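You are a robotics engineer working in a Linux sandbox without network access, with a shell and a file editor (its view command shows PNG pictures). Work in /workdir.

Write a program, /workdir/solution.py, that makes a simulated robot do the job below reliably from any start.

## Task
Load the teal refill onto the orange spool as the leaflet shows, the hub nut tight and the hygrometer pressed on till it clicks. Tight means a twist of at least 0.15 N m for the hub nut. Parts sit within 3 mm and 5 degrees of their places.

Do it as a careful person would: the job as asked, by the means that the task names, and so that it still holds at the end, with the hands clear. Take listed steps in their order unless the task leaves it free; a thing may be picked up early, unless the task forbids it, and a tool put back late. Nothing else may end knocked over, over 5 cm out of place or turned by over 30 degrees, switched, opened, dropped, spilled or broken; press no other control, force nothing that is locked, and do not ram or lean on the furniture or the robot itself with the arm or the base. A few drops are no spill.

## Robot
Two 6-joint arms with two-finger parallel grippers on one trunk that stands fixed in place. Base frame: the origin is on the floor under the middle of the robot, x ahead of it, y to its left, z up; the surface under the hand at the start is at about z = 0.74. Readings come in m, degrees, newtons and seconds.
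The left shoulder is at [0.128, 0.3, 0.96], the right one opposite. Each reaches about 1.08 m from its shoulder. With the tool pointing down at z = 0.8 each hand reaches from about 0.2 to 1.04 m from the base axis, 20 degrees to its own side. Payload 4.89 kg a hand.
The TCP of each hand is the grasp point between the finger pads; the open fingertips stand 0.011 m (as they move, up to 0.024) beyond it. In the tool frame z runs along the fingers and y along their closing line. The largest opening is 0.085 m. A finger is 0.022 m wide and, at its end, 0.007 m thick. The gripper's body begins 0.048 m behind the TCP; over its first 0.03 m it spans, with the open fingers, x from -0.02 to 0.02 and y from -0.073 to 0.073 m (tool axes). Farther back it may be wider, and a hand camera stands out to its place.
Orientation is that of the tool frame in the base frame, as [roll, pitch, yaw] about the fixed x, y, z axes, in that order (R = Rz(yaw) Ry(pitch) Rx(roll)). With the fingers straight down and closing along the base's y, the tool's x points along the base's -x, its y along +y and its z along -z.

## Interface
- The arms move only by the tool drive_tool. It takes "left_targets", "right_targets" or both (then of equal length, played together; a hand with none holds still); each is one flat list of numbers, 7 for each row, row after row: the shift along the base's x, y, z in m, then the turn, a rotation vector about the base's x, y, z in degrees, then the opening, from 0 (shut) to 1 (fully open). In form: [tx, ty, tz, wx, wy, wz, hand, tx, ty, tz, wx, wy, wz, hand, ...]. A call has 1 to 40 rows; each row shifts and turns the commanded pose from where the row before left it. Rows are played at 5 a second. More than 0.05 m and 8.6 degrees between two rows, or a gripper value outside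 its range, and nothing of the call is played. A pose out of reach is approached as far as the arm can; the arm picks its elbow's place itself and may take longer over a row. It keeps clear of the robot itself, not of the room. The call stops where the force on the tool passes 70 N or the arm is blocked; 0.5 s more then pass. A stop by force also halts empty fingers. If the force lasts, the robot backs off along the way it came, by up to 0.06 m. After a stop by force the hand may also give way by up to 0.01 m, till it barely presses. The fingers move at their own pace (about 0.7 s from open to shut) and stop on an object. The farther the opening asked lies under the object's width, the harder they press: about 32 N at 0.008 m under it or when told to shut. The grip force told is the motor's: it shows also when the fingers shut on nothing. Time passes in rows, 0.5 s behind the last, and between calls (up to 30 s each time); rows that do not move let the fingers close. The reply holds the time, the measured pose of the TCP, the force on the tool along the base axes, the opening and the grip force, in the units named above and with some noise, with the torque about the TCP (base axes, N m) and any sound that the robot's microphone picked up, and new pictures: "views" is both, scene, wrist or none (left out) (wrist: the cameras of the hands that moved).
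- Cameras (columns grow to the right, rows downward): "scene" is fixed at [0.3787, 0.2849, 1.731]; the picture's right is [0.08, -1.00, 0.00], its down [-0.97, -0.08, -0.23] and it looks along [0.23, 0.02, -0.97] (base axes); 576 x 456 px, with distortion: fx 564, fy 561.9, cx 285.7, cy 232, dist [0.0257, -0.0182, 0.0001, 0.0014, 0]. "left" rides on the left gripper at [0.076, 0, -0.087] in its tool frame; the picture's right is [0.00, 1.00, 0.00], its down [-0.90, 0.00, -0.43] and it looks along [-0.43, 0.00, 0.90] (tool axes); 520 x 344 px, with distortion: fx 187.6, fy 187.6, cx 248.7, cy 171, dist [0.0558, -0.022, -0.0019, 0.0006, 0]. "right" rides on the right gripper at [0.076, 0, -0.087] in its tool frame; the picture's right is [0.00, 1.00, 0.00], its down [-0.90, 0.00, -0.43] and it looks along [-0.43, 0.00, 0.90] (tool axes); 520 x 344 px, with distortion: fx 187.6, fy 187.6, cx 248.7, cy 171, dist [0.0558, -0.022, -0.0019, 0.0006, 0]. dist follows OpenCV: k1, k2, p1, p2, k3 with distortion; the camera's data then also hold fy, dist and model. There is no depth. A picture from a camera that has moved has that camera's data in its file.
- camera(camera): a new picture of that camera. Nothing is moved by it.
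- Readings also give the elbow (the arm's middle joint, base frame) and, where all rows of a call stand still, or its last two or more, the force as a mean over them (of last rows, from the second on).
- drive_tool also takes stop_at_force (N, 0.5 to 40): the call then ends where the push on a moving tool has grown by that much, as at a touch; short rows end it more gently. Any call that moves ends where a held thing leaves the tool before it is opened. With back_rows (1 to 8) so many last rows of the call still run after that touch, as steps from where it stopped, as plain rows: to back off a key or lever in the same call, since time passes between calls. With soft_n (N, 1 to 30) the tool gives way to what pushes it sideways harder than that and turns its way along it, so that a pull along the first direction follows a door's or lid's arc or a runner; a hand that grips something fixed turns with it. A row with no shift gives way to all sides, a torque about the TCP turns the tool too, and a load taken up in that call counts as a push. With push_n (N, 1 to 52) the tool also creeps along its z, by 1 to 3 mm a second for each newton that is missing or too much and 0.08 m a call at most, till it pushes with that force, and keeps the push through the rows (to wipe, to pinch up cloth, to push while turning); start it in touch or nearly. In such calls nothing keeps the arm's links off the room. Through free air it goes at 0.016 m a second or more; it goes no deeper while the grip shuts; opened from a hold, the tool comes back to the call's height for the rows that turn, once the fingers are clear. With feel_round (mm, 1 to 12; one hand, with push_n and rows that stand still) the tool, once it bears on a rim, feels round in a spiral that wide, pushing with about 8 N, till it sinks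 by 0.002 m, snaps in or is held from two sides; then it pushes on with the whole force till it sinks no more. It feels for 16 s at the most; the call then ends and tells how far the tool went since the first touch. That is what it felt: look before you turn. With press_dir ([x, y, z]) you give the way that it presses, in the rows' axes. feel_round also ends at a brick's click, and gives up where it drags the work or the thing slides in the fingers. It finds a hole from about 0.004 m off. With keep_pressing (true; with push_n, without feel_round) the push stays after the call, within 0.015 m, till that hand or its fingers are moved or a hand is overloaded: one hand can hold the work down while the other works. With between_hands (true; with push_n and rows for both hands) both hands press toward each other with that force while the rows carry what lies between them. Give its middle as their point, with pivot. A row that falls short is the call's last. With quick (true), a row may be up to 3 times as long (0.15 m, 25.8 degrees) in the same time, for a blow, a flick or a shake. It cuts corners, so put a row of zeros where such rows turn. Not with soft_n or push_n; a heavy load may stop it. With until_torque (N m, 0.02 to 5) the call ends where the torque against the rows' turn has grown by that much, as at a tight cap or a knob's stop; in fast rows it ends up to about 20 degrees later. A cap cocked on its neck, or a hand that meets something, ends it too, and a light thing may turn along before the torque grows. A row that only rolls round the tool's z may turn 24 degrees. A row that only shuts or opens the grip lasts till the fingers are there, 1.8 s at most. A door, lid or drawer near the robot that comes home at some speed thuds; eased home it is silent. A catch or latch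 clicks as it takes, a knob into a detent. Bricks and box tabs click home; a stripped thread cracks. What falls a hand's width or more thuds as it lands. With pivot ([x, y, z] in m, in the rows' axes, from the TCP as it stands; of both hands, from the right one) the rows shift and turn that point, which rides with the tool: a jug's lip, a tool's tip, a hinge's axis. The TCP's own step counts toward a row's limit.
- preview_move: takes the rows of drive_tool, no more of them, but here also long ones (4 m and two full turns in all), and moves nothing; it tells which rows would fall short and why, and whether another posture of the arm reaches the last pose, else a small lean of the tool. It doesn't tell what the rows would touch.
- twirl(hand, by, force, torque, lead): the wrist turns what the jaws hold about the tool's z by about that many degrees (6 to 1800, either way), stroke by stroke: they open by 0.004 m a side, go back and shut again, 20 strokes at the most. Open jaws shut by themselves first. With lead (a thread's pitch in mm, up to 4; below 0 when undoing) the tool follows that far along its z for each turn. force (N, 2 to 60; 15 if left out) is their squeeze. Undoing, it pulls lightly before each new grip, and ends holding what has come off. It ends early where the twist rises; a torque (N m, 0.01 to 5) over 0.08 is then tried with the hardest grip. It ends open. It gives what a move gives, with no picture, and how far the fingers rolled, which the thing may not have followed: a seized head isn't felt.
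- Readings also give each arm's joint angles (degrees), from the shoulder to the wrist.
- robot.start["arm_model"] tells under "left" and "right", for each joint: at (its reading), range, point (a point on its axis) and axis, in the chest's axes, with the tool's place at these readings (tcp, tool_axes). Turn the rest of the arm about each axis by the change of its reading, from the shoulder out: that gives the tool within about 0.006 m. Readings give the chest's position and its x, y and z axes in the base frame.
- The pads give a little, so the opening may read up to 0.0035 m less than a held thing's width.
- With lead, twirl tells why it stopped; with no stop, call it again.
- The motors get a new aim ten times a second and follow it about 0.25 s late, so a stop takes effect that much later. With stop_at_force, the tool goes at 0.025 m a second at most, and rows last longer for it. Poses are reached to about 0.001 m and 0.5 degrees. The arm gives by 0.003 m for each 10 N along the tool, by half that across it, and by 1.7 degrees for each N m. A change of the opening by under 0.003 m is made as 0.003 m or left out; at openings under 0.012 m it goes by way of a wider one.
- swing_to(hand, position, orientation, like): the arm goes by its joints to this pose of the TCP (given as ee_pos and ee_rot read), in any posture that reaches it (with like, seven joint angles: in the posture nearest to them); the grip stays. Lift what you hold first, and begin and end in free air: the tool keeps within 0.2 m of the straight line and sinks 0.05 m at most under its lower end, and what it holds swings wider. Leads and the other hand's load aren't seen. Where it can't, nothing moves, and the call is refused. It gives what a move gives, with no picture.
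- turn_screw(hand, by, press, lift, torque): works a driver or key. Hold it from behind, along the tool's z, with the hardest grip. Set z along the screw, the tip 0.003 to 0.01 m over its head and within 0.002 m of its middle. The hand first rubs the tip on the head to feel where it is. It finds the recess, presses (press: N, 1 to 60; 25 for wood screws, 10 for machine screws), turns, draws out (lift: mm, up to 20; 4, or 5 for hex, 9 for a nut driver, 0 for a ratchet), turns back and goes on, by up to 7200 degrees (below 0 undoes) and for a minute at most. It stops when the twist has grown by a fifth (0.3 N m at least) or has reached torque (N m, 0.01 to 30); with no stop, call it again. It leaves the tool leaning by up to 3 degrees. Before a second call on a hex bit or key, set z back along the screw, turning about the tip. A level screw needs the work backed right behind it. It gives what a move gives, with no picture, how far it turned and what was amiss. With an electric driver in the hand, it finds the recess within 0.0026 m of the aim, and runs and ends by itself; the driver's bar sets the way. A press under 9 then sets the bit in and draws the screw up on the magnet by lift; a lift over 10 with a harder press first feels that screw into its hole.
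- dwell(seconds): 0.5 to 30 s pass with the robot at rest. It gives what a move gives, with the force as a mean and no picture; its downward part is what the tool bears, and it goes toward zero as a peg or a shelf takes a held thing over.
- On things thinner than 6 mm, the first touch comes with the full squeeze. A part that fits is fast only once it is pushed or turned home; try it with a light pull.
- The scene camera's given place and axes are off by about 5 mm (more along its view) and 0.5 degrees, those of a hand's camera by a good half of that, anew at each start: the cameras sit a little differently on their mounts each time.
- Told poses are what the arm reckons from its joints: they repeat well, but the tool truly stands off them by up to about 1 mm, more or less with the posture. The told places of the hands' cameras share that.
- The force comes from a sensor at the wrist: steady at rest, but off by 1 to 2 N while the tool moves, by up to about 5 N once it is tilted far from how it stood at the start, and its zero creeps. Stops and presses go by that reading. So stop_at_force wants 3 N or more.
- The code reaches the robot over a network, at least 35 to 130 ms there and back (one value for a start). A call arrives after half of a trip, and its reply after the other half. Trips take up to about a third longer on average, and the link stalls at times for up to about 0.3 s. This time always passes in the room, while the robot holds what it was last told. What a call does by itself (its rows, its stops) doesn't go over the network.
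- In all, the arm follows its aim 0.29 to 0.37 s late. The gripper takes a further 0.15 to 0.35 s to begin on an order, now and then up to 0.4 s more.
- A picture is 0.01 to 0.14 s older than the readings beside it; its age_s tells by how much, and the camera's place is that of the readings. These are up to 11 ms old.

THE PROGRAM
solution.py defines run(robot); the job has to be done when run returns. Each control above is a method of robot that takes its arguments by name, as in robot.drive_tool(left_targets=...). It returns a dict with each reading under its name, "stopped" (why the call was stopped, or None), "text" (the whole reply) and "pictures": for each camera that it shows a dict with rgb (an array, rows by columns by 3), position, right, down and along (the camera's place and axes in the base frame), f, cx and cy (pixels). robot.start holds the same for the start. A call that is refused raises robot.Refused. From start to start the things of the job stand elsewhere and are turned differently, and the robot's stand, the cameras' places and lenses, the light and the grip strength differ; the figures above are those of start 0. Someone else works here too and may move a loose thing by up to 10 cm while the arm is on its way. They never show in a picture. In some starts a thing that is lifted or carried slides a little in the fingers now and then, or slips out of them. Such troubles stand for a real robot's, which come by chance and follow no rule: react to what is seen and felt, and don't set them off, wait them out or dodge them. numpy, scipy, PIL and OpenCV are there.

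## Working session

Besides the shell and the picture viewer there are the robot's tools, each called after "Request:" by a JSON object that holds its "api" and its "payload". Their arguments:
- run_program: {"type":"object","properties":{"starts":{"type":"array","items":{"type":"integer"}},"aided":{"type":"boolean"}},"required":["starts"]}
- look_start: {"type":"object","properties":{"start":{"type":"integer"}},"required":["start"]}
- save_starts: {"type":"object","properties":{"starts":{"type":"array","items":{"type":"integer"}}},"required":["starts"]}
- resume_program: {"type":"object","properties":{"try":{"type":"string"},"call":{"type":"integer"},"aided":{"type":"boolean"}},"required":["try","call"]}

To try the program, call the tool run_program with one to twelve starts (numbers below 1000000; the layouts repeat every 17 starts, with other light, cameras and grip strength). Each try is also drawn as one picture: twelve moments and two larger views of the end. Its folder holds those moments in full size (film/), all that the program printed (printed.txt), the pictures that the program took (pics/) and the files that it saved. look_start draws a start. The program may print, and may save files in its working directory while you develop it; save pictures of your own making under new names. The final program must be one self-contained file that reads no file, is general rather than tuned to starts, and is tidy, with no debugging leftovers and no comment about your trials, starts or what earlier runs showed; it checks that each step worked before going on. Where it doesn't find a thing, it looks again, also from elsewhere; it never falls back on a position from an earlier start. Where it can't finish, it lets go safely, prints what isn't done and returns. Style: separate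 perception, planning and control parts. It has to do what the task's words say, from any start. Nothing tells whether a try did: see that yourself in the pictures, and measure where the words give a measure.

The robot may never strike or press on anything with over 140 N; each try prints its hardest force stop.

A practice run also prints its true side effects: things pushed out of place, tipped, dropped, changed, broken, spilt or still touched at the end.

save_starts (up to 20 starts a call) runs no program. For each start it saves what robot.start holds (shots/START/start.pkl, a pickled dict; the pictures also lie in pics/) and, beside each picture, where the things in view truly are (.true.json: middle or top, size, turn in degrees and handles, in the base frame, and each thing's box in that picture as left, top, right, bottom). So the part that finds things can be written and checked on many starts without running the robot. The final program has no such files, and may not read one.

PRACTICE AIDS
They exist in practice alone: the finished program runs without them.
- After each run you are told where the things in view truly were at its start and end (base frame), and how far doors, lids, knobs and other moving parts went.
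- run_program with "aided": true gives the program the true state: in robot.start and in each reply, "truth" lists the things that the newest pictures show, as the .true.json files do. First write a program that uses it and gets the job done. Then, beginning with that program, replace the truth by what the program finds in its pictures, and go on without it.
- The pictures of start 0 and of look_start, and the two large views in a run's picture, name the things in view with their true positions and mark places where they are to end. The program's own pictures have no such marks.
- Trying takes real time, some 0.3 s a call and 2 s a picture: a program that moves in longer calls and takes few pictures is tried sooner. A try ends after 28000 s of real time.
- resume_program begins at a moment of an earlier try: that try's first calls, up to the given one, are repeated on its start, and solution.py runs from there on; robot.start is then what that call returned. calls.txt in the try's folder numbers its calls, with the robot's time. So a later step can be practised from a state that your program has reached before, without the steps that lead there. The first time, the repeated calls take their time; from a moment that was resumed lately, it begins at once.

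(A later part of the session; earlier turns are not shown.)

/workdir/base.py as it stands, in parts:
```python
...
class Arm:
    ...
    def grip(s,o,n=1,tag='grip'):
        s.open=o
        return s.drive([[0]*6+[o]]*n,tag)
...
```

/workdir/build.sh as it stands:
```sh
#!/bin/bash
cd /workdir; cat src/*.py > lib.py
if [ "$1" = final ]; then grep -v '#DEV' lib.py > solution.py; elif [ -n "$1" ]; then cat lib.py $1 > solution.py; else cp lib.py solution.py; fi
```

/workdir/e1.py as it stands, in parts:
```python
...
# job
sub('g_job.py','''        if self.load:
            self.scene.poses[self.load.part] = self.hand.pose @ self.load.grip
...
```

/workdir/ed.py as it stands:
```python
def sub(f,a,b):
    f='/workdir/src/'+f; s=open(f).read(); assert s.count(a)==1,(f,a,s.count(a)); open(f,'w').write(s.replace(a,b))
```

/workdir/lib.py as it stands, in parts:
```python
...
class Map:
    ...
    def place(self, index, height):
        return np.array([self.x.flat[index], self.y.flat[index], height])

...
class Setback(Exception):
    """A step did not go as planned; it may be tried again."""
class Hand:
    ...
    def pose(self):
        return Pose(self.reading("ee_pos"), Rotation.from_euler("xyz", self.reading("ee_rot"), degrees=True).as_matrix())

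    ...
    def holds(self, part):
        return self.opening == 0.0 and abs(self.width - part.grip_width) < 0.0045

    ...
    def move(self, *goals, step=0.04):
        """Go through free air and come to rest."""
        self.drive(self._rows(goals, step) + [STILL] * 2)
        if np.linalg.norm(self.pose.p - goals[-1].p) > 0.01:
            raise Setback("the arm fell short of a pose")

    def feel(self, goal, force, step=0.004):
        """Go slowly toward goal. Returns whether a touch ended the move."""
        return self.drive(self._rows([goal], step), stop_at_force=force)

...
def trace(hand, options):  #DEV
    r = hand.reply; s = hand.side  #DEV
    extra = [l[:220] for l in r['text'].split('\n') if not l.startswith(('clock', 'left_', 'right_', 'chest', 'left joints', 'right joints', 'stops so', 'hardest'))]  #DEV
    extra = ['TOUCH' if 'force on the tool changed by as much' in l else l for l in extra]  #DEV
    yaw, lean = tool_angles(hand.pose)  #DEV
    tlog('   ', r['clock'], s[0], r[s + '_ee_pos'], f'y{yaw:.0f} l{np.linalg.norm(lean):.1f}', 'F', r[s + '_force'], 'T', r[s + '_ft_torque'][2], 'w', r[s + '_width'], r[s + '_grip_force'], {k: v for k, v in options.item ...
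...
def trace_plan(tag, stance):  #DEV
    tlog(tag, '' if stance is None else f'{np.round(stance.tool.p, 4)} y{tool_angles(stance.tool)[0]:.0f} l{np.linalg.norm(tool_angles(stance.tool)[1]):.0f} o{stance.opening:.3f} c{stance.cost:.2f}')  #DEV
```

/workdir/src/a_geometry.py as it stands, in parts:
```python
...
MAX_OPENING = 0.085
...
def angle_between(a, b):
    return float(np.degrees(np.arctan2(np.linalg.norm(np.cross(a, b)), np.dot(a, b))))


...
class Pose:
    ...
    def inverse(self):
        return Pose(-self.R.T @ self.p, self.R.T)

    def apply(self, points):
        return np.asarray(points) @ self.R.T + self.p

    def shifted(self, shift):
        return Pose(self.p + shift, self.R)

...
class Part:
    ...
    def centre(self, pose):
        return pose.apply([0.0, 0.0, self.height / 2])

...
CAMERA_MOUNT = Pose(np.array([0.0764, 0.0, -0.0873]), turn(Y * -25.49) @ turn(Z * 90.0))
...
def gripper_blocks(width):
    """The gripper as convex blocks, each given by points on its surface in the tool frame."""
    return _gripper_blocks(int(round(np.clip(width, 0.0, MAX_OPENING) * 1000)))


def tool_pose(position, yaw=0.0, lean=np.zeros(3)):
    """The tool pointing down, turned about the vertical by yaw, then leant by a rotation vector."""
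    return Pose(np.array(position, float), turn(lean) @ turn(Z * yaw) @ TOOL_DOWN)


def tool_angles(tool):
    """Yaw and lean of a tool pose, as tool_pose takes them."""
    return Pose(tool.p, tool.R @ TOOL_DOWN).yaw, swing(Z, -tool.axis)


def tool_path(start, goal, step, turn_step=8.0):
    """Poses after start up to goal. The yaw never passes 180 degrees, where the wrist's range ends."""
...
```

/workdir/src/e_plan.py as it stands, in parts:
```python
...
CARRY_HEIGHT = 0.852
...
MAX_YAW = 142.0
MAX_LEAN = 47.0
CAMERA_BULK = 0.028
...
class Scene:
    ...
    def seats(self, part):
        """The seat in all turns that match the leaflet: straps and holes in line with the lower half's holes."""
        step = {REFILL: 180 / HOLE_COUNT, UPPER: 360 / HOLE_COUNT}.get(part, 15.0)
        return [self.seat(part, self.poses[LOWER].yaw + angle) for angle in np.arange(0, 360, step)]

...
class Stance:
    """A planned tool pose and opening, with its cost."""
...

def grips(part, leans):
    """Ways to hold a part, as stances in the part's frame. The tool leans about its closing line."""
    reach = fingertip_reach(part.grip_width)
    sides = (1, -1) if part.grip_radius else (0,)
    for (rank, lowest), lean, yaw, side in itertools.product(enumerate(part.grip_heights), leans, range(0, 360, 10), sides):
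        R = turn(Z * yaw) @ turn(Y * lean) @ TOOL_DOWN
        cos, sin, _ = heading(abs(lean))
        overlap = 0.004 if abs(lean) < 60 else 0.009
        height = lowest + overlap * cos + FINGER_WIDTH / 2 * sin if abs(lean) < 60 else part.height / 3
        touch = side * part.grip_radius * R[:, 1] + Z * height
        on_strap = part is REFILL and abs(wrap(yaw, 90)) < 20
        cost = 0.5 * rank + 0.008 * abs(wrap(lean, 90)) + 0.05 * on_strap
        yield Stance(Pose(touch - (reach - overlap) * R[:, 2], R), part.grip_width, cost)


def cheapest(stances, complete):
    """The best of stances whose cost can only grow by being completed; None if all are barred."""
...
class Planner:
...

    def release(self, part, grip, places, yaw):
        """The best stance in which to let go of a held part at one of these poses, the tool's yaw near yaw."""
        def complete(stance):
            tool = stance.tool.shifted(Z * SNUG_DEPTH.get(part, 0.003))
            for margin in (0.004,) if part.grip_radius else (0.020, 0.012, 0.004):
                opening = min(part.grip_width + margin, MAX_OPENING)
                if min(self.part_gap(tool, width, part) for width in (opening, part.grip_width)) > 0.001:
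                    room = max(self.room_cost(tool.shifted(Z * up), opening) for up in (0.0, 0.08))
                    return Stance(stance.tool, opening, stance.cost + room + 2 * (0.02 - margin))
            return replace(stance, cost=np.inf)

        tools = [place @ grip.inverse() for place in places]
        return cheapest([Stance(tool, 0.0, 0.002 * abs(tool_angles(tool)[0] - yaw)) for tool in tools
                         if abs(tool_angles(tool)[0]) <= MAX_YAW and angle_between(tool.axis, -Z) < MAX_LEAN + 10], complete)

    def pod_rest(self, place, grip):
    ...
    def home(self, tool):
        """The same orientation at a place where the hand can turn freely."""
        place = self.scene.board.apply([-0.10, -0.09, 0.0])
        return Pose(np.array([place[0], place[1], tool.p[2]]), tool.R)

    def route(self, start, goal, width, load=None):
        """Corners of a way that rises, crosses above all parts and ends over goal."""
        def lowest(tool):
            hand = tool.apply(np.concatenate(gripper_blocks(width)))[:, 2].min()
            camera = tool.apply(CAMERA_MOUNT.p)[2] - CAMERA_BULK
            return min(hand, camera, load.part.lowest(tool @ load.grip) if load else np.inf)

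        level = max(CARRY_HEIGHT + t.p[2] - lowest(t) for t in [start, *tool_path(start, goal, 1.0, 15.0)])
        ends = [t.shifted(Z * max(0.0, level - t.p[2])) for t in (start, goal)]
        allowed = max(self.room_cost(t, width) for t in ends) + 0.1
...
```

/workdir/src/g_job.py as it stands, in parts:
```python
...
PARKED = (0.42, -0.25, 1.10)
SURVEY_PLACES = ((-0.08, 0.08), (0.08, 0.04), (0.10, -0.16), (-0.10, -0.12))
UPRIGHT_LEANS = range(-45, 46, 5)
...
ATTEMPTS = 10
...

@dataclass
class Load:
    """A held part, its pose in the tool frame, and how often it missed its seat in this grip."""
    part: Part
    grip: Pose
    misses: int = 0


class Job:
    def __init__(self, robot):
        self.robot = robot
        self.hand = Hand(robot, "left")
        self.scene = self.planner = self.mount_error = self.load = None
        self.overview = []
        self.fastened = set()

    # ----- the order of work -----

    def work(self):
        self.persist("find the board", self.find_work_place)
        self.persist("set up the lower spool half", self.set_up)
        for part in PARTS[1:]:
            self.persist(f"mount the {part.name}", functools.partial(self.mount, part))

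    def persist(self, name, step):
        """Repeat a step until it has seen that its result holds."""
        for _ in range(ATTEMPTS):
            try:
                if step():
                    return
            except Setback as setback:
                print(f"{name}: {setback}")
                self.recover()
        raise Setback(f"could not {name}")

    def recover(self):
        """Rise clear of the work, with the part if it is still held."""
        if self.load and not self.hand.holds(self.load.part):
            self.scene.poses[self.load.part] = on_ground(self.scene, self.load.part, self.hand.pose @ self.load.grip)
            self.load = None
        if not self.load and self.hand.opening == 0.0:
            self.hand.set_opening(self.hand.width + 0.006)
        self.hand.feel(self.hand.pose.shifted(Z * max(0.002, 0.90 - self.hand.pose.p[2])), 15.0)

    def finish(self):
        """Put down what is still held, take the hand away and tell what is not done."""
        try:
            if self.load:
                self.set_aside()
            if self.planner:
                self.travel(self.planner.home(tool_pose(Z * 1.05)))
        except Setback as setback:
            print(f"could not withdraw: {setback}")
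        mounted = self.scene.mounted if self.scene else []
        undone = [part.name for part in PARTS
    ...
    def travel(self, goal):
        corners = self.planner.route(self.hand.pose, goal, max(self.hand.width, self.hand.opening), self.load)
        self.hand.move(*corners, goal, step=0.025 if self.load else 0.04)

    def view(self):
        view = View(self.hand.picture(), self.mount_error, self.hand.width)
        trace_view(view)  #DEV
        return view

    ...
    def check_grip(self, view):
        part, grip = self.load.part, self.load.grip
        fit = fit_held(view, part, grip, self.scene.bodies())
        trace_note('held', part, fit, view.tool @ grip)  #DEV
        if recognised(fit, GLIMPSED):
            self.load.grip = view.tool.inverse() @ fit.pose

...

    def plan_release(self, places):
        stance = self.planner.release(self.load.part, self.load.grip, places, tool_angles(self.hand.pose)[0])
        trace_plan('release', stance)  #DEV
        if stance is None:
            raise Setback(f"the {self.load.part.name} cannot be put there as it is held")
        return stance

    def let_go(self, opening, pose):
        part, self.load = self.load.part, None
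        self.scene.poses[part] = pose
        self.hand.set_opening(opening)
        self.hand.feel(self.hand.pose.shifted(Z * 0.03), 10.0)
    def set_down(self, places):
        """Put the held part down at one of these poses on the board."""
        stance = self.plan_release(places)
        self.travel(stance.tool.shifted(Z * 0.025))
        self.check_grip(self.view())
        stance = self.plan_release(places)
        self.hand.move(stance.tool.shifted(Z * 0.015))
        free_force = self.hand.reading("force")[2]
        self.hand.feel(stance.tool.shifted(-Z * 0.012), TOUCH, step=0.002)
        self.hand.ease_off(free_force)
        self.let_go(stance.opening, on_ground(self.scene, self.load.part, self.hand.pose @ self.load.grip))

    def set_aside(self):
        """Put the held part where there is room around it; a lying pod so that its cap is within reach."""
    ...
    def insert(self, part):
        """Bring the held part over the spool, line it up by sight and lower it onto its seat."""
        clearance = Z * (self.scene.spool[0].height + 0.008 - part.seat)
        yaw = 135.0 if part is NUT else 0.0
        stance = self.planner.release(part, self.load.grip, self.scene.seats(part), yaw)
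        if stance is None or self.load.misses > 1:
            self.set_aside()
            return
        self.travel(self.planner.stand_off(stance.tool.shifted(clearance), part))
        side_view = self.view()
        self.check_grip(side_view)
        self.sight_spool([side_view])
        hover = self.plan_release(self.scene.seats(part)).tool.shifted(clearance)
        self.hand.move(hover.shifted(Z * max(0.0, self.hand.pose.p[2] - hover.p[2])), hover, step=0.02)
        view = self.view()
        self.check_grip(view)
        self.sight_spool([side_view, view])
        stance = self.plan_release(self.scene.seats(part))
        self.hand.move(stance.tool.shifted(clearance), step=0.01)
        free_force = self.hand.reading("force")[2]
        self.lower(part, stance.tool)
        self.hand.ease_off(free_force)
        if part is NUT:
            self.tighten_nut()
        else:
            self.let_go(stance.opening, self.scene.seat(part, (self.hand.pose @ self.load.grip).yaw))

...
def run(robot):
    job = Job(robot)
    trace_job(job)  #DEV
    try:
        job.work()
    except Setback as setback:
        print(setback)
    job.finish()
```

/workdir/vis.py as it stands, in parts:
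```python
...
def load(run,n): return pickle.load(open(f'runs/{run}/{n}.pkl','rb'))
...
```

```bash
cd /workdir && cat ed.py && cat > e5.py <<'E'
from ed import sub
sub('g_job.py','''        """Repeat a step until it has seen that its result holds."""
        for _ in range(ATTEMPTS):
            try:
                if step():
                    return
            except Setback as setback:
                print(f"{name}: {setback}")
                self.recover()
        raise Setback(f"could not {name}")
''','''        """Repeat a step until it has seen that its result holds."""
        for _ in range(ATTEMPTS):
            try:
                if self.interrupted:
                    self.recover()
                if step():
                    return
            except (Setback, ValueError) as setback:
                print(f"{name}: {setback}")
                self.interrupted = True
        raise Setback(f"could not {name}")
''')
sub('g_job.py','''        self.hand.feel(self.hand.pose.shifted(Z * max(0.002, 0.90 - self.hand.pose.p[2])), 15.0)

    def finish(self):
        """Put down what is still held, take the hand away and tell what is not done."""
        try:
            if self.load:
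                self.set_aside()
            if self.planner:
                self.travel(self.planner.home(tool_pose(Z * 1.05)))
        except Setback as setback:
            print(f"could not withdraw: {setback}")
        mounted''','''        self.hand.feel(self.hand.pose.shifted(Z * max(0.002, CLEAR_HEIGHT - self.hand.pose.p[2])), 15.0)
        self.interrupted = False

    def withdraw(self):
        """Put down what is still held and take the hand away."""
        if self.load:
            self.set_aside()
        if self.planner:
            self.travel(self.planner.home(tool_pose(Z * REST_HEIGHT)))
        return True

    def report(self):
        mounted''')
sub('g_job.py','''        self.fastened = set()
''','''        self.fastened = set()
        self.interrupted = False
''')
sub('g_job.py','''SURVEY_PLACES =''','''CLEAR_HEIGHT = 0.90
REST_HEIGHT = 1.05
SURVEY_PLACES =''')
sub('g_job.py','''    try:
        job.work()
    except Setback as setback:
        print(setback)
    job.finish()''','''    for phase in (job.work, functools.partial(job.persist, "withdraw", job.withdraw)):
        try:
            phase()
        except Setback as setback:
            print(setback)
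    job.report()''')
sub('g_job.py','''        """Put the held part down at one of these poses on the board."""
        stance = self.plan_release(places)
        self.travel(stance.tool.shifted(Z * 0.025))
        self.check_grip(self.view())
        stance = self.plan_release(places)
''','''        """Put the held part down on the board at one of these poses or, failing that, as it is held."""
        def plan():
            return self.plan_release(places) or self.planner.plain_release(self.load, places[0].p)

        self.travel(plan().tool.shifted(Z * 0.025))
        self.check_grip(self.view())
        stance = plan()
''')
sub('g_job.py','''    def plan_release(self, places):
        stance = self.planner.release(self.load.part, self.load.grip, places, tool_angles(self.hand.pose)[0])
        trace_plan('release', stance)  #DEV
        if stance is None:
            raise Setback(f"the {self.load.part.name} cannot be put there as it is held")
        return stance
''','''    def plan_release(self, places):
        stance = self.planner.release(self.load, places, tool_angles(self.hand.pose)[0])
        trace_plan('release', stance)  #DEV
        return stance

    def plan_seating(self):
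        stance = self.plan_release(self.scene.seats(self.load.part))
        if stance is None:
            raise Setback(f"the {self.load.part.name} cannot be mounted as it is held")
        return stance
''')
sub('g_job.py','self.planner.release(part, self.load.grip, self.scene.seats(part), yaw)','self.planner.release(self.load, self.scene.seats(part), yaw)')
sub('g_job.py','hover = self.plan_release(self.scene.seats(part)).tool','hover = self.plan_seating().tool')
sub('g_job.py','stance = self.plan_release(self.scene.seats(part))\n        self.hand.move(stance.tool.shifted(clearance)','stance = self.plan_seating()\n        self.hand.move(stance.tool.shifted(clearance)')
sub('g_job.py','''@dataclass
class Load:
    """A held part, its pose in the tool frame, and how often it missed its seat in this grip."""
    part: Part
    grip: Pose
    misses: int = 0


''','')
sub('e_plan.py','''def grips(part, leans):''','''@dataclass
class Load:
    """A held part, its pose in the tool frame, and how often it missed its seat in this grip."""
    part: Part
    grip: Pose
    misses: int = 0


def lowest_point(tool, width, load):
    """Height of the lowest point of hand, camera and load."""
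    hand = tool.apply(np.concatenate(gripper_blocks(width)))[:, 2].min()
    camera = tool.apply(CAMERA_MOUNT.p)[2] - CAMERA_BULK
    return min(hand, camera, load.part.lowest(tool @ load.grip) if load else np.inf)


def grips(part, leans):''')
sub('e_plan.py','''        def lowest(tool):
            hand = tool.apply(np.concatenate(gripper_blocks(width)))[:, 2].min()
            camera = tool.apply(CAMERA_MOUNT.p)[2] - CAMERA_BULK
            return min(hand, camera, load.part.lowest(tool @ load.grip) if load else np.inf)

        level = max(CARRY_HEIGHT + t.p[2] - lowest(t) for t in [start, *tool_path(start, goal, 1.0, 15.0)])
''','''        level = max(CARRY_HEIGHT + t.p[2] - lowest_point(t, width, load)
                    for t in [start, *tool_path(start, goal, 1.0, 15.0)])
''')
sub('e_plan.py','''    def release(self, part, grip, places, yaw):''','''    def release(self, load, places, yaw):''')
sub('e_plan.py','''        tools = [place @ grip.inverse() for place in places]
        return cheapest([Stance(tool, 0.0, 0.002 * abs(tool_angles(tool)[0] - yaw)) for tool in tools
                         if abs(tool_angles(tool)[0]) <= MAX_YAW and angle_between(tool.axis, -Z) < MAX_LEAN + 10], complete)
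''','''        part = load.part
        tools = [place @ load.grip.inverse() for place in places]
        return cheapest([Stance(tool, 0.0, 0.002 * abs(tool_angles(tool)[0] - yaw)) for tool in tools
                         if angle_between(tool.axis, -Z) < MAX_LEAN + 10], complete)

    def plain_release(self, load, place):
        """The upright tool, with the held part over a place and just touching the board."""
        tool, width = tool_pose(place), load.part.grip_width
        x, y, _ = load.part.centre(tool @ load.grip)
        tool = tool.shifted(place - [x, y, lowest_point(tool, width, load)])
        return Stance(tool, min(width + 0.012, MAX_OPENING), 0.0)
''')
E
python e5.py && sed -i 's/self.planner.plain_release(self.load, places\[0\].p)/self.planner.plain_release(self.load, place)/' src/g_job.py && grep -n "set_down" src/g_job.py
```

```text
def sub(f,a,b):
    f='/workdir/src/'+f; s=open(f).read(); assert s.count(a)==1,(f,a,s.count(a)); open(f,'w').write(s.replace(a,b))
214:    def set_down(self, places):
233:            self.set_down([self.planner.pod_rest(place, self.load.grip)])
235:            self.set_down([upright(place, pose.yaw + angle) for angle in range(0, 360, 20)])
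267:        self.set_down([upright(self.scene.free_place(LOWER, fit.pose.p, 0.046), fit.pose.yaw)])
```

```bash
cd /workdir && cat > e6.py <<'E'
from ed import sub
sub('g_job.py','self.planner.plain_release(self.load, place)','self.planner.plain_release(self.load, places[0])')
sub('e_plan.py','''        """The upright tool, with the held part over a place and just touching the board."""
        tool, width = tool_pose(place), load.part.grip_width
        x, y, _ = load.part.centre(tool @ load.grip)
        tool = tool.shifted(place - [x, y, lowest_point(tool, width, load)])
        return Stance(tool, min(width + 0.012, MAX_OPENING), 0.0)
''','''        """The upright tool, with the held part just touching the board where that pose would have it."""
        part, tool = load.part, tool_pose(place.p)
        shift = part.centre(place) - part.centre(tool @ load.grip)
        shift[2] = self.scene.board.p[2] - lowest_point(tool, part.grip_width, load)
        return Stance(tool.shifted(shift), min(part.grip_width + 0.012, MAX_OPENING), 0.0)
''')
E
python e6.py && ./build.sh && python -c "import lib" && cat > sm.sh <<'E'
#!/bin/bash
# sm.sh NNN : one line per start of a run
for r in runs/$1_*; do echo "${r#runs/}: $(cat $r/printed.txt | sed 's/stopped in row.*left the tool.*/SLIP/; s/mount the //; s/ spool half//g; s/desiccant //g; s/filament //g' | tr '\n' '|' | cut -c1-400) T=$(grep '^stroke' $r/trace.txt | tail -1 | awk '{print $4}') n=$(grep -c '^stroke' $r/trace.txt) $(grep -o 'heard: [a-z]*' $r/trace.txt | sed 's/heard: //' | tr '\n' ' ')"; done
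E
chmod +x sm.sh; ./sm.sh 018
```

```text
018_start51: refill: the refill has moved|The spool is loaded.| T=T0.40 n=5 snap 
018_start54: The spool is loaded.| T=T0.34 n=5 snap 
018_start56: The spool is loaded.| T=T0.40 n=5 snap 
018_start57: The spool is loaded.| T=T0.31 n=5 snap 
018_start60: The spool is loaded.| T=T0.38 n=5 snap 
018_start62: The spool is loaded.| T=T0.32 n=5 snap 
018_start64: The spool is loaded.| T=T0.40 n=5 snap 
018_start67: The spool is loaded.| T=T0.40 n=5 snap 
```

Request:
{"api": "run_program", "payload": {"starts": [52,53,55,58,59,61,63,65,66,68,69,70]}}

```text
start 52: the program ran to its end; ended at 390 s after 149 calls; force stops 0; side effects: none; picture: runs/019_start52/film.png
truly, at the start (base frame, m): lower spool half middle [0.482, 0.237, 0.784], turned -91.0 degrees; filament refill middle [0.423, 0.419, 0.769], turned -103.0 degrees; upper spool half middle [0.625, 0.472, 0.759], turned -91.0 degrees; desiccant pod middle [0.682, 0.266, 0.791], turned -97.0 degrees; hub nut middle [0.621, 0.338, 0.755], turned -91.0 degrees; hygrometer middle [0.629, 0.175, 0.757], turned -105.0 degrees; axis driver middle [0.57, 0.024, 0.766], turned 90.0 degrees; extruder driver middle [0.57, 0.08, 0.766], turned -90.0 degrees; extruder driver middle [0.628, 0.024, 0.766], turned -90.0 degrees; axis driver middle [0.628, 0.08, 0.766], turned 90.0 degrees; axis driver middle [0.686, 0.024, 0.766], turned -90.0 degrees; axis driver middle [0.686, 0.08, 0.766], turned -90.0 degrees; control board middle [0.576, -0.152, 0.776], turned -90.0 degrees; electronics board middle [0.618, -0.152, 0.749], turned -90.0 degrees; spool board middle [0.549, 0.361, 0.744], turned -91.0 degrees; fan bridge middle [0.7, -0.152, 0.755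], turned -90.0 degrees
truly, at the end (base frame, m): lower spool half middle [0.486, 0.236, 0.784], turned -94.0 degrees; filament refill middle [0.486, 0.236, 0.773], turned -112.0 degrees; upper spool half middle [0.486, 0.236, 0.798], turned -167.0 degrees; desiccant pod middle [0.485, 0.236, 0.795], turned -102.0 degrees; hub nut middle [0.486, 0.236, 0.815], turned -147.0 degrees; hygrometer middle [0.485, 0.236, 0.839], turned -106.0 degrees; spool board middle [0.55, 0.361, 0.744], turned -91.0 degrees; extruder driver middle [0.57, 0.08, 0.766], turned -90.0 degrees; computer module middle [0.56, -0.324, 0.765], turned -90.0 degrees; axis driver middle [0.628, 0.08, 0.766], turned 90.0 degrees; control board middle [0.576, -0.152, 0.776], turned -90.0 degrees; radio module middle [0.56, -0.398, 0.763], turned -90.0 degrees; axis driver middle [0.57, 0.024, 0.766], turned 90.0 degrees; blade fuse middle [0.62, -0.302, 0.761], turned -90.0 degrees; blade fuse middle [0.62, -0.357, 0.761], turned -90.0 degrees; axis driver middle [0.686, 0.08, 0.766], turned -90.0 degrees
The spool is loaded.

start 53: the program ran to its end; ended at 471 s after 178 calls; force stops 0; side effects: none; picture: runs/019_start53/film.png
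truly, at the start (base frame, m): lower spool half middle [0.459, 0.259, 0.784], turned -106.0 degrees; filament refill middle [0.473, 0.454, 0.769], turned 114.0 degrees; upper spool half middle [0.677, 0.482, 0.759], turned -90.0 degrees; desiccant pod middle [0.575, 0.222, 0.791], turned 3.0 degrees; hub nut middle [0.675, 0.348, 0.755], turned -90.0 degrees; hygrometer middle [0.688, 0.161, 0.756], turned 97.0 degrees; extruder driver middle [0.578, 0.024, 0.766], turned -90.0 degrees; axis driver middle [0.52, 0.024, 0.766], turned 90.0 degrees; axis driver middle [0.578, 0.08, 0.766], turned 90.0 degrees; extruder driver middle [0.52, 0.08, 0.766], turned -90.0 degrees; axis driver middle [0.636, 0.024, 0.766], turned -90.0 degrees; axis driver middle [0.636, 0.08, 0.766], turned -90.0 degrees; control board middle [0.526, -0.152, 0.776], turned -90.0 degrees; electronics board middle [0.568, -0.152, 0.749], turned -90.0 degrees; fan bridge middle [0.65, -0.152, 0.755], turned -90.0 degrees; control board leaflet middle [0.802, -0.152, 0.873], turned -90.0 degrees
truly, at the end (base frame, m): lower spool half middle [0.56, 0.326, 0.784], turned -112.0 degrees; filament refill middle [0.56, 0.326, 0.773], turned 86.0 degrees; upper spool half middle [0.56, 0.326, 0.798], turned -148.0 degrees; desiccant pod middle [0.56, 0.326, 0.795], turned -1.0 degrees; hub nut middle [0.56, 0.326, 0.815], turned -148.0 degrees; hygrometer middle [0.56, 0.326, 0.839], turned 145.0 degrees; spool board middle [0.603, 0.37, 0.744], turned -90.0 degrees; extruder driver middle [0.52, 0.08, 0.766], turned -90.0 degrees; computer module middle [0.51, -0.324, 0.765], turned -90.0 degrees; axis driver middle [0.578, 0.08, 0.766], turned 90.0 degrees; blade fuse middle [0.57, -0.302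, 0.761], turned -90.0 degrees; control board middle [0.526, -0.152, 0.776], turned -90.0 degrees; axis driver middle [0.636, 0.08, 0.766], turned -90.0 degrees; radio module middle [0.51, -0.398, 0.763], turned -90.0 degrees; blade fuse middle [0.57, -0.357, 0.761], turned -90.0 degrees; axis driver middle [0.52, 0.024, 0.766], turned 90.0 degrees
mount the hygrometer: the fingers met something on the way to the hygrometer
mount the hygrometer: the fingers met something on the way to the hygrometer
The spool is loaded.

start 55: the program ran to its end; ended at 411 s after 160 calls; force stops 0; side effects: none; picture: runs/019_start55/film.png
truly, at the start (base frame, m): lower spool half middle [0.511, 0.25, 0.784], turned -153.0 degrees; filament refill middle [0.541, 0.419, 0.769], turned -91.0 degrees; upper spool half middle [0.706, 0.472, 0.759], turned -92.0 degrees; desiccant pod middle [0.695, 0.276, 0.791], turned -120.0 degrees; hub nut middle [0.682, 0.346, 0.755], turned 8.0 degrees; hygrometer middle [0.762, 0.189, 0.757], turned 178.0 degrees; axis driver middle [0.57, 0.024, 0.766], turned 90.0 degrees; extruder driver middle [0.57, 0.08, 0.766], turned -90.0 degrees; extruder driver middle [0.628, 0.024, 0.766], turned -90.0 degrees; axis driver middle [0.628, 0.08, 0.766], turned 90.0 degrees; axis driver middle [0.686, 0.024, 0.766], turned -90.0 degrees; axis driver middle [0.686, 0.08, 0.766], turned -90.0 degrees; control board middle [0.576, -0.152, 0.776], turned -90.0 degrees; electronics board middle [0.618, -0.152, 0.749], turned -90.0 degrees; fan bridge middle [0.7, -0.152, 0.755], turned -90.0 degrees; spool board middle [0.628, 0.363, 0.744], turned -92.0 degrees
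truly, at the end (base frame, m): lower spool half middle [0.518, 0.25, 0.784], turned -162.0 degrees; filament refill middle [0.518, 0.25, 0.773], turned -74.0 degrees; upper spool half middle [0.518, 0.25, 0.798], turned -161.0 degrees; desiccant pod middle [0.518, 0.25, 0.795], turned -124.0 degrees; hub nut middle [0.518, 0.25, 0.815], turned -6.0 degrees; hygrometer middle [0.518, 0.25, 0.839], turned -176.0 degrees; spool board middle [0.628, 0.363, 0.744], turned -92.0 degrees; extruder driver middle [0.57, 0.08, 0.766], turned -90.0 degrees; axis driver middle [0.628, 0.08, 0.766], turned 90.0 degrees; computer module middle [0.56, -0.324, 0.765], turned -90.0 degrees; axis driver middle [0.686, 0.08, 0.766], turned -90.0 degrees; axis driver middle [0.57, 0.024, 0.766], turned 90.0 degrees; control board middle [0.576, -0.152, 0.776], turned -90.0 degrees; radio module middle [0.56, -0.398, 0.763], turned -90.0 degrees; extruder driver middle [0.628, 0.024, 0.766], turned -90.0 degrees; blade fuse middle [0.62, -0.302, 0.761], turned -90.0 degrees
mount the filament refill: stopped in row 5 (left hand): the held thing left the tool; the commanded pose is now the measured one
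The spool is loaded.

start 58: the program ran to its end; ended at 403 s after 155 calls; force stops 0; side effects: none; picture: runs/019_start58/film.png
truly, at the start (base frame, m): lower spool half middle [0.59, 0.232, 0.784], turned -88.0 degrees; filament refill middle [0.502, 0.426, 0.769], turned -67.0 degrees; upper spool half middle [0.723, 0.473, 0.759], turned -88.0 degrees; desiccant pod middle [0.79, 0.346, 0.791], turned 100.0 degrees; hub nut middle [0.725, 0.339, 0.755], turned -88.0 degrees; hygrometer middle [0.731, 0.258, 0.757], turned -88.0 degrees; axis driver middle [0.57, 0.024, 0.766], turned 90.0 degrees; extruder driver middle [0.628, 0.024, 0.766], turned -90.0 degrees; extruder driver middle [0.57, 0.08, 0.766], turned -90.0 degrees; axis driver middle [0.628, 0.08, 0.766], turned 90.0 degrees; axis driver middle [0.686, 0.024, 0.766], turned -90.0 degrees; control board middle [0.576, -0.152, 0.776], turned -90.0 degrees; axis driver middle [0.686, 0.08, 0.766], turned -90.0 degrees; electronics board middle [0.618, -0.152, 0.749], turned -90.0 degrees; fan bridge middle [0.7, -0.152, 0.755], turned -90.0 degrees; control board leaflet middle [0.852, -0.152, 0.873], turned -90.0 degrees
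truly, at the end (base frame, m): lower spool half middle [0.599, 0.235, 0.784], turned -89.0 degrees; filament refill middle [0.599, 0.234, 0.773], turned -73.0 degrees; upper spool half middle [0.599, 0.234, 0.798], turned -162.0 degrees; desiccant pod middle [0.599, 0.235, 0.795], turned 97.0 degrees; hub nut middle [0.599, 0.235, 0.815], turned -146.0 degrees; hygrometer middle [0.599, 0.235, 0.839], turned -94.0 degrees; spool board middle [0.652, 0.359, 0.744], turned -88.0 degrees; extruder driver middle [0.57, 0.08, 0.766], turned -90.0 degrees; axis driver middle [0.628, 0.08, 0.766], turned 90.0 degrees; axis driver middle [0.686, 0.08, 0.766], turned -90.0 degrees; computer module middle [0.56, -0.324, 0.765], turned -90.0 degrees; axis driver middle [0.57, 0.024, 0.766], turned 90.0 degrees; extruder driver middle [0.628, 0.024, 0.766], turned -90.0 degrees; control board middle [0.576, -0.152, 0.776], turned -90.0 degrees; radio module middle [0.56, -0.398, 0.763], turned -90.0 degrees; blade fuse middle [0.62, -0.302, 0.761], turned -90.0 degrees
mount the filament refill: stopped in row 7 (left hand): the held thing left the tool; the commanded pose is now the measured one
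The spool is loaded.

start 59: the program ran to its end; ended at 470 s after 180 calls; force stops 0; side effects: none; picture: runs/019_start59/film.png
truly, at the start (base frame, m): lower spool half middle [0.585, 0.244, 0.784], turned -92.0 degrees; filament refill middle [0.514, 0.419, 0.769], turned 46.0 degrees; upper spool half middle [0.732, 0.477, 0.759], turned -92.0 degrees; desiccant pod middle [0.791, 0.098, 0.757], turned 0.0 degrees; hub nut middle [0.752, 0.347, 0.755], turned -155.0 degrees; hygrometer middle [0.706, 0.244, 0.757], turned -163.0 degrees; extruder driver middle [0.57, 0.08, 0.766], turned -90.0 degrees; axis driver middle [0.57, 0.024, 0.766], turned 90.0 degrees; axis driver middle [0.628, 0.08, 0.766], turned 90.0 degrees; extruder driver middle [0.628, 0.024, 0.766], turned -90.0 degrees; axis driver middle [0.686, 0.08, 0.766], turned -90.0 degrees; axis driver middle [0.686, 0.024, 0.766], turned -90.0 degrees; control board middle [0.576, -0.152, 0.776], turned -90.0 degrees; spool board middle [0.655, 0.367, 0.744], turned -92.0 degrees; electronics board middle [0.618, -0.152, 0.749], turned -90.0 degrees; fan bridge middle [0.7, -0.152, 0.755], turned -90.0 degrees
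truly, at the end (base frame, m): lower spool half middle [0.588, 0.244, 0.784], turned -97.0 degrees; filament refill middle [0.589, 0.244, 0.773], turned 48.0 degrees; upper spool half middle [0.588, 0.245, 0.798], turned -169.0 degrees; desiccant pod middle [0.589, 0.244, 0.795], turned 109.0 degrees; hub nut middle [0.588, 0.244, 0.815], turned 146.0 degrees; hygrometer middle [0.589, 0.244, 0.839], turned -157.0 degrees; spool board middle [0.655, 0.367, 0.744], turned -92.0 degrees; extruder driver middle [0.57, 0.08, 0.766], turned -90.0 degrees; axis driver middle [0.628, 0.08, 0.766], turned 90.0 degrees; computer module middle [0.56, -0.324, 0.765], turned -90.0 degrees; axis driver middle [0.686, 0.08, 0.766], turned -90.0 degrees; axis driver middle [0.57, 0.024, 0.766], turned 90.0 degrees; extruder driver middle [0.628, 0.024, 0.766], turned -90.0 degrees; control board middle [0.576, -0.152, 0.776], turned -90.0 degrees; radio module middle [0.56, -0.398, 0.763], turned -90.0 degrees; blade fuse middle [0.62, -0.302, 0.761], turned -90.0 degrees
mount the upper spool half: the upper spool half has moved
The spool is loaded.

start 61: the program ran to its end; ended at 418 s after 164 calls; force stops 0; side effects: none; picture: runs/019_start61/film.png
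truly, at the start (base frame, m): lower spool half middle [0.557, 0.303, 0.784], turned 141.0 degrees; filament refill middle [0.524, 0.488, 0.769], turned 83.0 degrees; upper spool half middle [0.71, 0.559, 0.759], turned 117.0 degrees; desiccant pod middle [0.777, 0.152, 0.782], turned -3.0 degrees; hub nut middle [0.762, 0.237, 0.755], turned 0.0 degrees; hygrometer middle [0.765, 0.371, 0.757], turned 135.0 degrees; axis driver middle [0.57, 0.074, 0.766], turned 90.0 degrees; extruder driver middle [0.57, 0.13, 0.766], turned -90.0 degrees; extruder driver middle [0.628, 0.074, 0.766], turned -90.0 degrees; axis driver middle [0.628, 0.13, 0.766], turned 90.0 degrees; control board middle [0.576, -0.102, 0.776], turned -90.0 degrees; axis driver middle [0.686, 0.074, 0.766], turned -90.0 degrees; axis driver middle [0.686, 0.13, 0.766], turned -90.0 degrees; electronics board middle [0.618, -0.102, 0.749], turned -90.0 degrees; fan bridge middle [0.7, -0.102, 0.755], turned -90.0 degrees
truly, at the end (base frame, m): lower spool half middle [0.635, 0.312, 0.784], turned 137.0 degrees; filament refill middle [0.634, 0.311, 0.773], turned 66.0 degrees; upper spool half middle [0.634, 0.311, 0.798], turned -6.0 degrees; desiccant pod middle [0.635, 0.311, 0.795], turned 67.0 degrees; hub nut middle [0.635, 0.312, 0.815], turned -45.0 degrees; hygrometer middle [0.635, 0.311, 0.839], turned 144.0 degrees; spool board middle [0.653, 0.42, 0.744], turned -90.0 degrees; extruder driver middle [0.57, 0.13, 0.766], turned -90.0 degrees; axis driver middle [0.628, 0.13, 0.766], turned 90.0 degrees; computer module middle [0.56, -0.274, 0.765], turned -90.0 degrees; axis driver middle [0.686, 0.13, 0.766], turned -90.0 degrees; radio module middle [0.56, -0.348, 0.763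], turned -90.0 degrees; axis driver middle [0.57, 0.074, 0.766], turned 90.0 degrees; extruder driver middle [0.628, 0.074, 0.766], turned -90.0 degrees; blade fuse middle [0.62, -0.252, 0.761], turned -90.0 degrees; blade fuse middle [0.62, -0.307, 0.761], turned -90.0 degrees
mount the upper spool half: stopped in row 12 (left hand): the held thing left the tool; the commanded pose is now the measured one
The spool is loaded.

start 63: the program ran to its end; ended at 383 s after 147 calls; force stops 0; side effects: none; picture: runs/019_start63/film.png
truly, at the start (base frame, m): lower spool half middle [0.671, 0.223, 0.784], turned -4.0 degrees; filament refill middle [0.659, 0.409, 0.769], turned -93.0 degrees; upper spool half middle [0.829, 0.482, 0.759], turned -90.0 degrees; desiccant pod middle [0.886, 0.192, 0.791], turned -14.0 degrees; hub nut middle [0.827, 0.348, 0.755], turned -90.0 degrees; hygrometer middle [0.861, 0.274, 0.757], turned 37.0 degrees; axis driver middle [0.67, 0.024, 0.766], turned 90.0 degrees; extruder driver middle [0.67, 0.08, 0.766], turned -90.0 degrees; extruder driver middle [0.728, 0.024, 0.766], turned -90.0 degrees; control board middle [0.676, -0.152, 0.776], turned -90.0 degrees; axis driver middle [0.728, 0.08, 0.766], turned 90.0 degrees; electronics board middle [0.718, -0.152, 0.749], turned -90.0 degrees; axis driver middle [0.786, 0.024, 0.766], turned -90.0 degrees; axis driver middle [0.786, 0.08, 0.766], turned -90.0 degrees; fan bridge middle [0.8, -0.152, 0.755], turned -90.0 degrees; spool board middle [0.755, 0.369, 0.744], turned -90.0 degrees
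truly, at the end (base frame, m): lower spool half middle [0.668, 0.224, 0.784], turned -10.0 degrees; filament refill middle [0.668, 0.225, 0.773], turned -117.0 degrees; upper spool half middle [0.669, 0.224, 0.798], turned -154.0 degrees; desiccant pod middle [0.668, 0.225, 0.795], turned -6.0 degrees; hub nut middle [0.668, 0.224, 0.815], turned -154.0 degrees; hygrometer middle [0.668, 0.225, 0.839], turned 47.0 degrees; spool board middle [0.755, 0.369, 0.744], turned -90.0 degrees; extruder driver middle [0.67, 0.08, 0.766], turned -90.0 degrees; axis driver middle [0.728, 0.08, 0.766], turned 90.0 degrees; axis driver middle [0.786, 0.08, 0.766], turned -90.0 degrees; axis driver middle [0.67, 0.024, 0.766], turned 90.0 degrees; extruder driver middle [0.728, 0.024, 0.766], turned -90.0 degrees; axis driver middle [0.786, 0.024, 0.766], turned -90.0 degrees; computer module middle [0.66, -0.324, 0.765], turned -90.0 degrees; spool leaflet middle [1.022, 0.37, 0.873], turned -90.0 degrees; radio module middle [0.66, -0.398, 0.763], turned -90.0 degrees
The spool is loaded.

start 65: the program ran to its end; ended at 409 s after 165 calls; force stops 0; side effects: none; picture: runs/019_start65/film.png
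truly, at the start (base frame, m): lower spool half middle [0.407, 0.354, 0.783], turned 25.0 degrees; filament refill middle [0.453, 0.585, 0.769], turned -115.0 degrees; upper spool half middle [0.648, 0.577, 0.759], turned -90.0 degrees; desiccant pod middle [0.716, 0.275, 0.791], turned -71.0 degrees; hub nut middle [0.564, 0.414, 0.755], turned 56.0 degrees; hygrometer middle [0.57, 0.281, 0.757], turned 144.0 degrees; axis driver middle [0.57, 0.124, 0.766], turned 90.0 degrees; extruder driver middle [0.57, 0.18, 0.766], turned -90.0 degrees; control board middle [0.576, -0.052, 0.776], turned -90.0 degrees; extruder driver middle [0.628, 0.124, 0.766], turned -90.0 degrees; axis driver middle [0.628, 0.18, 0.766], turned 90.0 degrees; electronics board middle [0.618, -0.052, 0.749], turned -90.0 degrees; spool board middle [0.574, 0.464, 0.744], turned -90.0 degrees; axis driver middle [0.686, 0.124, 0.766], turned -90.0 degrees; axis driver middle [0.686, 0.18, 0.766], turned -90.0 degrees; fan bridge middle [0.7, -0.052, 0.755], turned -90.0 degrees
truly, at the end (base frame, m): lower spool half middle [0.462, 0.365, 0.784], turned 21.0 degrees; filament refill middle [0.462, 0.364, 0.773], turned -106.0 degrees; upper spool half middle [0.462, 0.364, 0.798], turned -159.0 degrees; hub nut middle [0.462, 0.365, 0.815], turned 3.0 degrees; hygrometer middle [0.462, 0.364, 0.839], turned 135.0 degrees; spool board middle [0.575, 0.465, 0.744], turned -90.0 degrees; extruder driver middle [0.57, 0.18, 0.766], turned -90.0 degrees; computer module middle [0.56, -0.224, 0.765], turned -90.0 degrees; radio module middle [0.56, -0.298, 0.763], turned -90.0 degrees; axis driver middle [0.628, 0.18, 0.766], turned 90.0 degrees; axis driver middle [0.57, 0.124, 0.766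], turned 90.0 degrees; blade fuse middle [0.62, -0.257, 0.761], turned -90.0 degrees; blade fuse middle [0.62, -0.202, 0.761], turned -90.0 degrees; blower middle [0.578, -0.397, 0.764], turned -90.0 degrees; axis driver middle [0.686, 0.18, 0.766], turned -90.0 degrees; extruder driver middle [0.628, 0.124, 0.766], turned -90.0 degrees
The spool is loaded.

start 66: the program ran to its end; ended at 390 s after 148 calls; force stops 0; side effects: none; picture: runs/019_start66/film.png
truly, at the start (base frame, m): lower spool half middle [0.532, 0.269, 0.784], turned -86.0 degrees; filament refill middle [0.507, 0.464, 0.769], turned -110.0 degrees; upper spool half middle [0.727, 0.482, 0.759], turned -90.0 degrees; desiccant pod middle [0.737, 0.168, 0.791], turned 154.0 degrees; hub nut middle [0.725, 0.348, 0.755], turned -90.0 degrees; hygrometer middle [0.776, 0.279, 0.757], turned -59.0 degrees; axis driver middle [0.57, 0.024, 0.766], turned 90.0 degrees; extruder driver middle [0.628, 0.024, 0.766], turned -90.0 degrees; extruder driver middle [0.57, 0.08, 0.766], turned -90.0 degrees; axis driver middle [0.628, 0.08, 0.766], turned 90.0 degrees; axis driver middle [0.686, 0.024, 0.766], turned -90.0 degrees; axis driver middle [0.686, 0.08, 0.766], turned -90.0 degrees; control board middle [0.576, -0.152, 0.776], turned -90.0 degrees; electronics board middle [0.618, -0.152, 0.749], turned -90.0 degrees; fan bridge middle [0.7, -0.152, 0.755], turned -90.0 degrees; control board leaflet middle [0.852, -0.152, 0.873], turned -90.0 degrees
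truly, at the end (base frame, m): lower spool half middle [0.536, 0.272, 0.784], turned -91.0 degrees; filament refill middle [0.536, 0.272, 0.773], turned -144.0 degrees; upper spool half middle [0.536, 0.272, 0.798], turned -163.0 degrees; desiccant pod middle [0.536, 0.272, 0.795], turned 149.0 degrees; hub nut middle [0.536, 0.272, 0.815], turned -142.0 degrees; hygrometer middle [0.536, 0.272, 0.839], turned -64.0 degrees; spool board middle [0.653, 0.37, 0.744], turned -90.0 degrees; extruder driver middle [0.57, 0.08, 0.766], turned -90.0 degrees; axis driver middle [0.628, 0.08, 0.766], turned 90.0 degrees; computer module middle [0.56, -0.324, 0.765], turned -90.0 degrees; axis driver middle [0.686, 0.08, 0.766], turned -90.0 degrees; axis driver middle [0.57, 0.024, 0.766], turned 90.0 degrees; extruder driver middle [0.628, 0.024, 0.766], turned -90.0 degrees; control board middle [0.576, -0.152, 0.776], turned -90.0 degrees; radio module middle [0.56, -0.398, 0.763], turned -90.0 degrees; blade fuse middle [0.62, -0.302, 0.761], turned -90.0 degrees
The spool is loaded.

start 68: the program ran to its end; ended at 428 s after 162 calls; force stops 0; side effects: none; picture: runs/019_start68/film.png
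truly, at the start (base frame, m): lower spool half middle [0.586, 0.221, 0.784], turned 91.0 degrees; filament refill middle [0.479, 0.409, 0.767], turned -12.0 degrees; upper spool half middle [0.727, 0.482, 0.759], turned -90.0 degrees; desiccant pod middle [0.779, 0.101, 0.755], turned -179.0 degrees; hub nut middle [0.725, 0.348, 0.755], turned -90.0 degrees; hygrometer middle [0.787, 0.346, 0.757], turned -178.0 degrees; axis driver middle [0.57, 0.024, 0.766], turned 90.0 degrees; extruder driver middle [0.628, 0.024, 0.766], turned -90.0 degrees; extruder driver middle [0.57, 0.08, 0.766], turned -90.0 degrees; axis driver middle [0.628, 0.08, 0.766], turned 90.0 degrees; axis driver middle [0.686, 0.024, 0.766], turned -90.0 degrees; axis driver middle [0.686, 0.08, 0.766], turned -90.0 degrees; control board middle [0.576, -0.152, 0.776], turned -90.0 degrees; electronics board middle [0.618, -0.152, 0.749], turned -90.0 degrees; fan bridge middle [0.7, -0.152, 0.755], turned -90.0 degrees; control board leaflet middle [0.852, -0.152, 0.873], turned -90.0 degrees
truly, at the end (base frame, m): lower spool half middle [0.587, 0.223, 0.784], turned 90.0 degrees; filament refill middle [0.588, 0.222, 0.773], turned -18.0 degrees; upper spool half middle [0.587, 0.222, 0.798], turned -162.0 degrees; desiccant pod middle [0.587, 0.223, 0.795], turned -99.0 degrees; hub nut middle [0.587, 0.223, 0.815], turned -148.0 degrees; hygrometer middle [0.587, 0.223, 0.839], turned 174.0 degrees; spool board middle [0.653, 0.37, 0.744], turned -90.0 degrees; extruder driver middle [0.57, 0.08, 0.766], turned -90.0 degrees; axis driver middle [0.628, 0.08, 0.766], turned 90.0 degrees; computer module middle [0.56, -0.324, 0.765], turned -90.0 degrees; axis driver middle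 [0.686, 0.08, 0.766], turned -90.0 degrees; axis driver middle [0.57, 0.024, 0.766], turned 90.0 degrees; control board middle [0.576, -0.152, 0.776], turned -90.0 degrees; extruder driver middle [0.628, 0.024, 0.766], turned -90.0 degrees; radio module middle [0.56, -0.398, 0.763], turned -90.0 degrees; blade fuse middle [0.62, -0.302, 0.761], turned -90.0 degrees
The spool is loaded.

start 69: the program ran to its end; ended at 404 s after 149 calls; force stops 0; side effects: none; picture: runs/019_start69/film.png
truly, at the start (base frame, m): lower spool half middle [0.482, 0.237, 0.784], turned -91.0 degrees; filament refill middle [0.423, 0.419, 0.769], turned -103.0 degrees; upper spool half middle [0.625, 0.472, 0.759], turned -91.0 degrees; desiccant pod middle [0.682, 0.266, 0.791], turned -97.0 degrees; hub nut middle [0.621, 0.338, 0.755], turned -91.0 degrees; hygrometer middle [0.629, 0.175, 0.757], turned -105.0 degrees; axis driver middle [0.57, 0.024, 0.766], turned 90.0 degrees; extruder driver middle [0.57, 0.08, 0.766], turned -90.0 degrees; extruder driver middle [0.628, 0.024, 0.766], turned -90.0 degrees; axis driver middle [0.628, 0.08, 0.766], turned 90.0 degrees; axis driver middle [0.686, 0.024, 0.766], turned -90.0 degrees; axis driver middle [0.686, 0.08, 0.766], turned -90.0 degrees; control board middle [0.576, -0.152, 0.776], turned -90.0 degrees; electronics board middle [0.618, -0.152, 0.749], turned -90.0 degrees; fan bridge middle [0.7, -0.152, 0.755], turned -90.0 degrees; spool board middle [0.549, 0.361, 0.744], turned -91.0 degrees
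truly, at the end (base frame, m): lower spool half middle [0.484, 0.233, 0.784], turned -96.0 degrees; filament refill middle [0.483, 0.233, 0.773], turned -114.0 degrees; upper spool half middle [0.484, 0.233, 0.798], turned -168.0 degrees; desiccant pod middle [0.484, 0.233, 0.795], turned -94.0 degrees; hub nut middle [0.484, 0.233, 0.815], turned -149.0 degrees; hygrometer middle [0.484, 0.233, 0.839], turned -96.0 degrees; spool board middle [0.55, 0.361, 0.744], turned -91.0 degrees; extruder driver middle [0.57, 0.08, 0.766], turned -90.0 degrees; computer module middle [0.56, -0.324, 0.765], turned -90.0 degrees; axis driver middle [0.628, 0.08, 0.766], turned 90.0 degrees; control board middle [0.576, -0.152, 0.776], turned -90.0 degrees; radio module middle [0.56, -0.398, 0.763], turned -90.0 degrees; axis driver middle [0.57, 0.024, 0.766], turned 90.0 degrees; blade fuse middle [0.62, -0.302, 0.761], turned -90.0 degrees; blade fuse middle [0.62, -0.357, 0.761], turned -90.0 degrees; axis driver middle [0.686, 0.08, 0.766], turned -90.0 degrees
The spool is loaded.

start 70: the program ran to its end; ended at 407 s after 163 calls; force stops 0; side effects: none; picture: runs/019_start70/film.png
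truly, at the start (base frame, m): lower spool half middle [0.459, 0.259, 0.784], turned -106.0 degrees; filament refill middle [0.473, 0.454, 0.769], turned 114.0 degrees; upper spool half middle [0.677, 0.482, 0.759], turned -90.0 degrees; desiccant pod middle [0.575, 0.222, 0.791], turned 3.0 degrees; hub nut middle [0.675, 0.348, 0.755], turned -90.0 degrees; hygrometer middle [0.688, 0.161, 0.756], turned 97.0 degrees; extruder driver middle [0.578, 0.024, 0.766], turned -90.0 degrees; axis driver middle [0.52, 0.024, 0.766], turned 90.0 degrees; axis driver middle [0.578, 0.08, 0.766], turned 90.0 degrees; extruder driver middle [0.52, 0.08, 0.766], turned -90.0 degrees; axis driver middle [0.636, 0.024, 0.766], turned -90.0 degrees; axis driver middle [0.636, 0.08, 0.766], turned -90.0 degrees; control board middle [0.526, -0.152, 0.776], turned -90.0 degrees; electronics board middle [0.568, -0.152, 0.749], turned -90.0 degrees; fan bridge middle [0.65, -0.152, 0.755], turned -90.0 degrees; control board leaflet middle [0.802, -0.152, 0.873], turned -90.0 degrees
truly, at the end (base frame, m): lower spool half middle [0.496, 0.286, 0.784], turned -110.0 degrees; filament refill middle [0.496, 0.285, 0.773], turned 123.0 degrees; upper spool half middle [0.495, 0.285, 0.798], turned -145.0 degrees; desiccant pod middle [0.496, 0.286, 0.795], turned 2.0 degrees; hub nut middle [0.496, 0.286, 0.815], turned -147.0 degrees; hygrometer middle [0.496, 0.286, 0.839], turned 148.0 degrees; spool board middle [0.603, 0.37, 0.744], turned -90.0 degrees; extruder driver middle [0.52, 0.08, 0.766], turned -90.0 degrees; computer module middle [0.51, -0.324, 0.765], turned -90.0 degrees; axis driver middle [0.578, 0.08, 0.766], turned 90.0 degrees; axis driver middle [0.636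, 0.08, 0.766], turned -90.0 degrees; blade fuse middle [0.57, -0.302, 0.761], turned -90.0 degrees; control board middle [0.526, -0.152, 0.776], turned -90.0 degrees; radio module middle [0.51, -0.398, 0.763], turned -90.0 degrees; axis driver middle [0.52, 0.024, 0.766], turned 90.0 degrees; blade fuse middle [0.57, -0.357, 0.761], turned -90.0 degrees
The spool is loaded.
```

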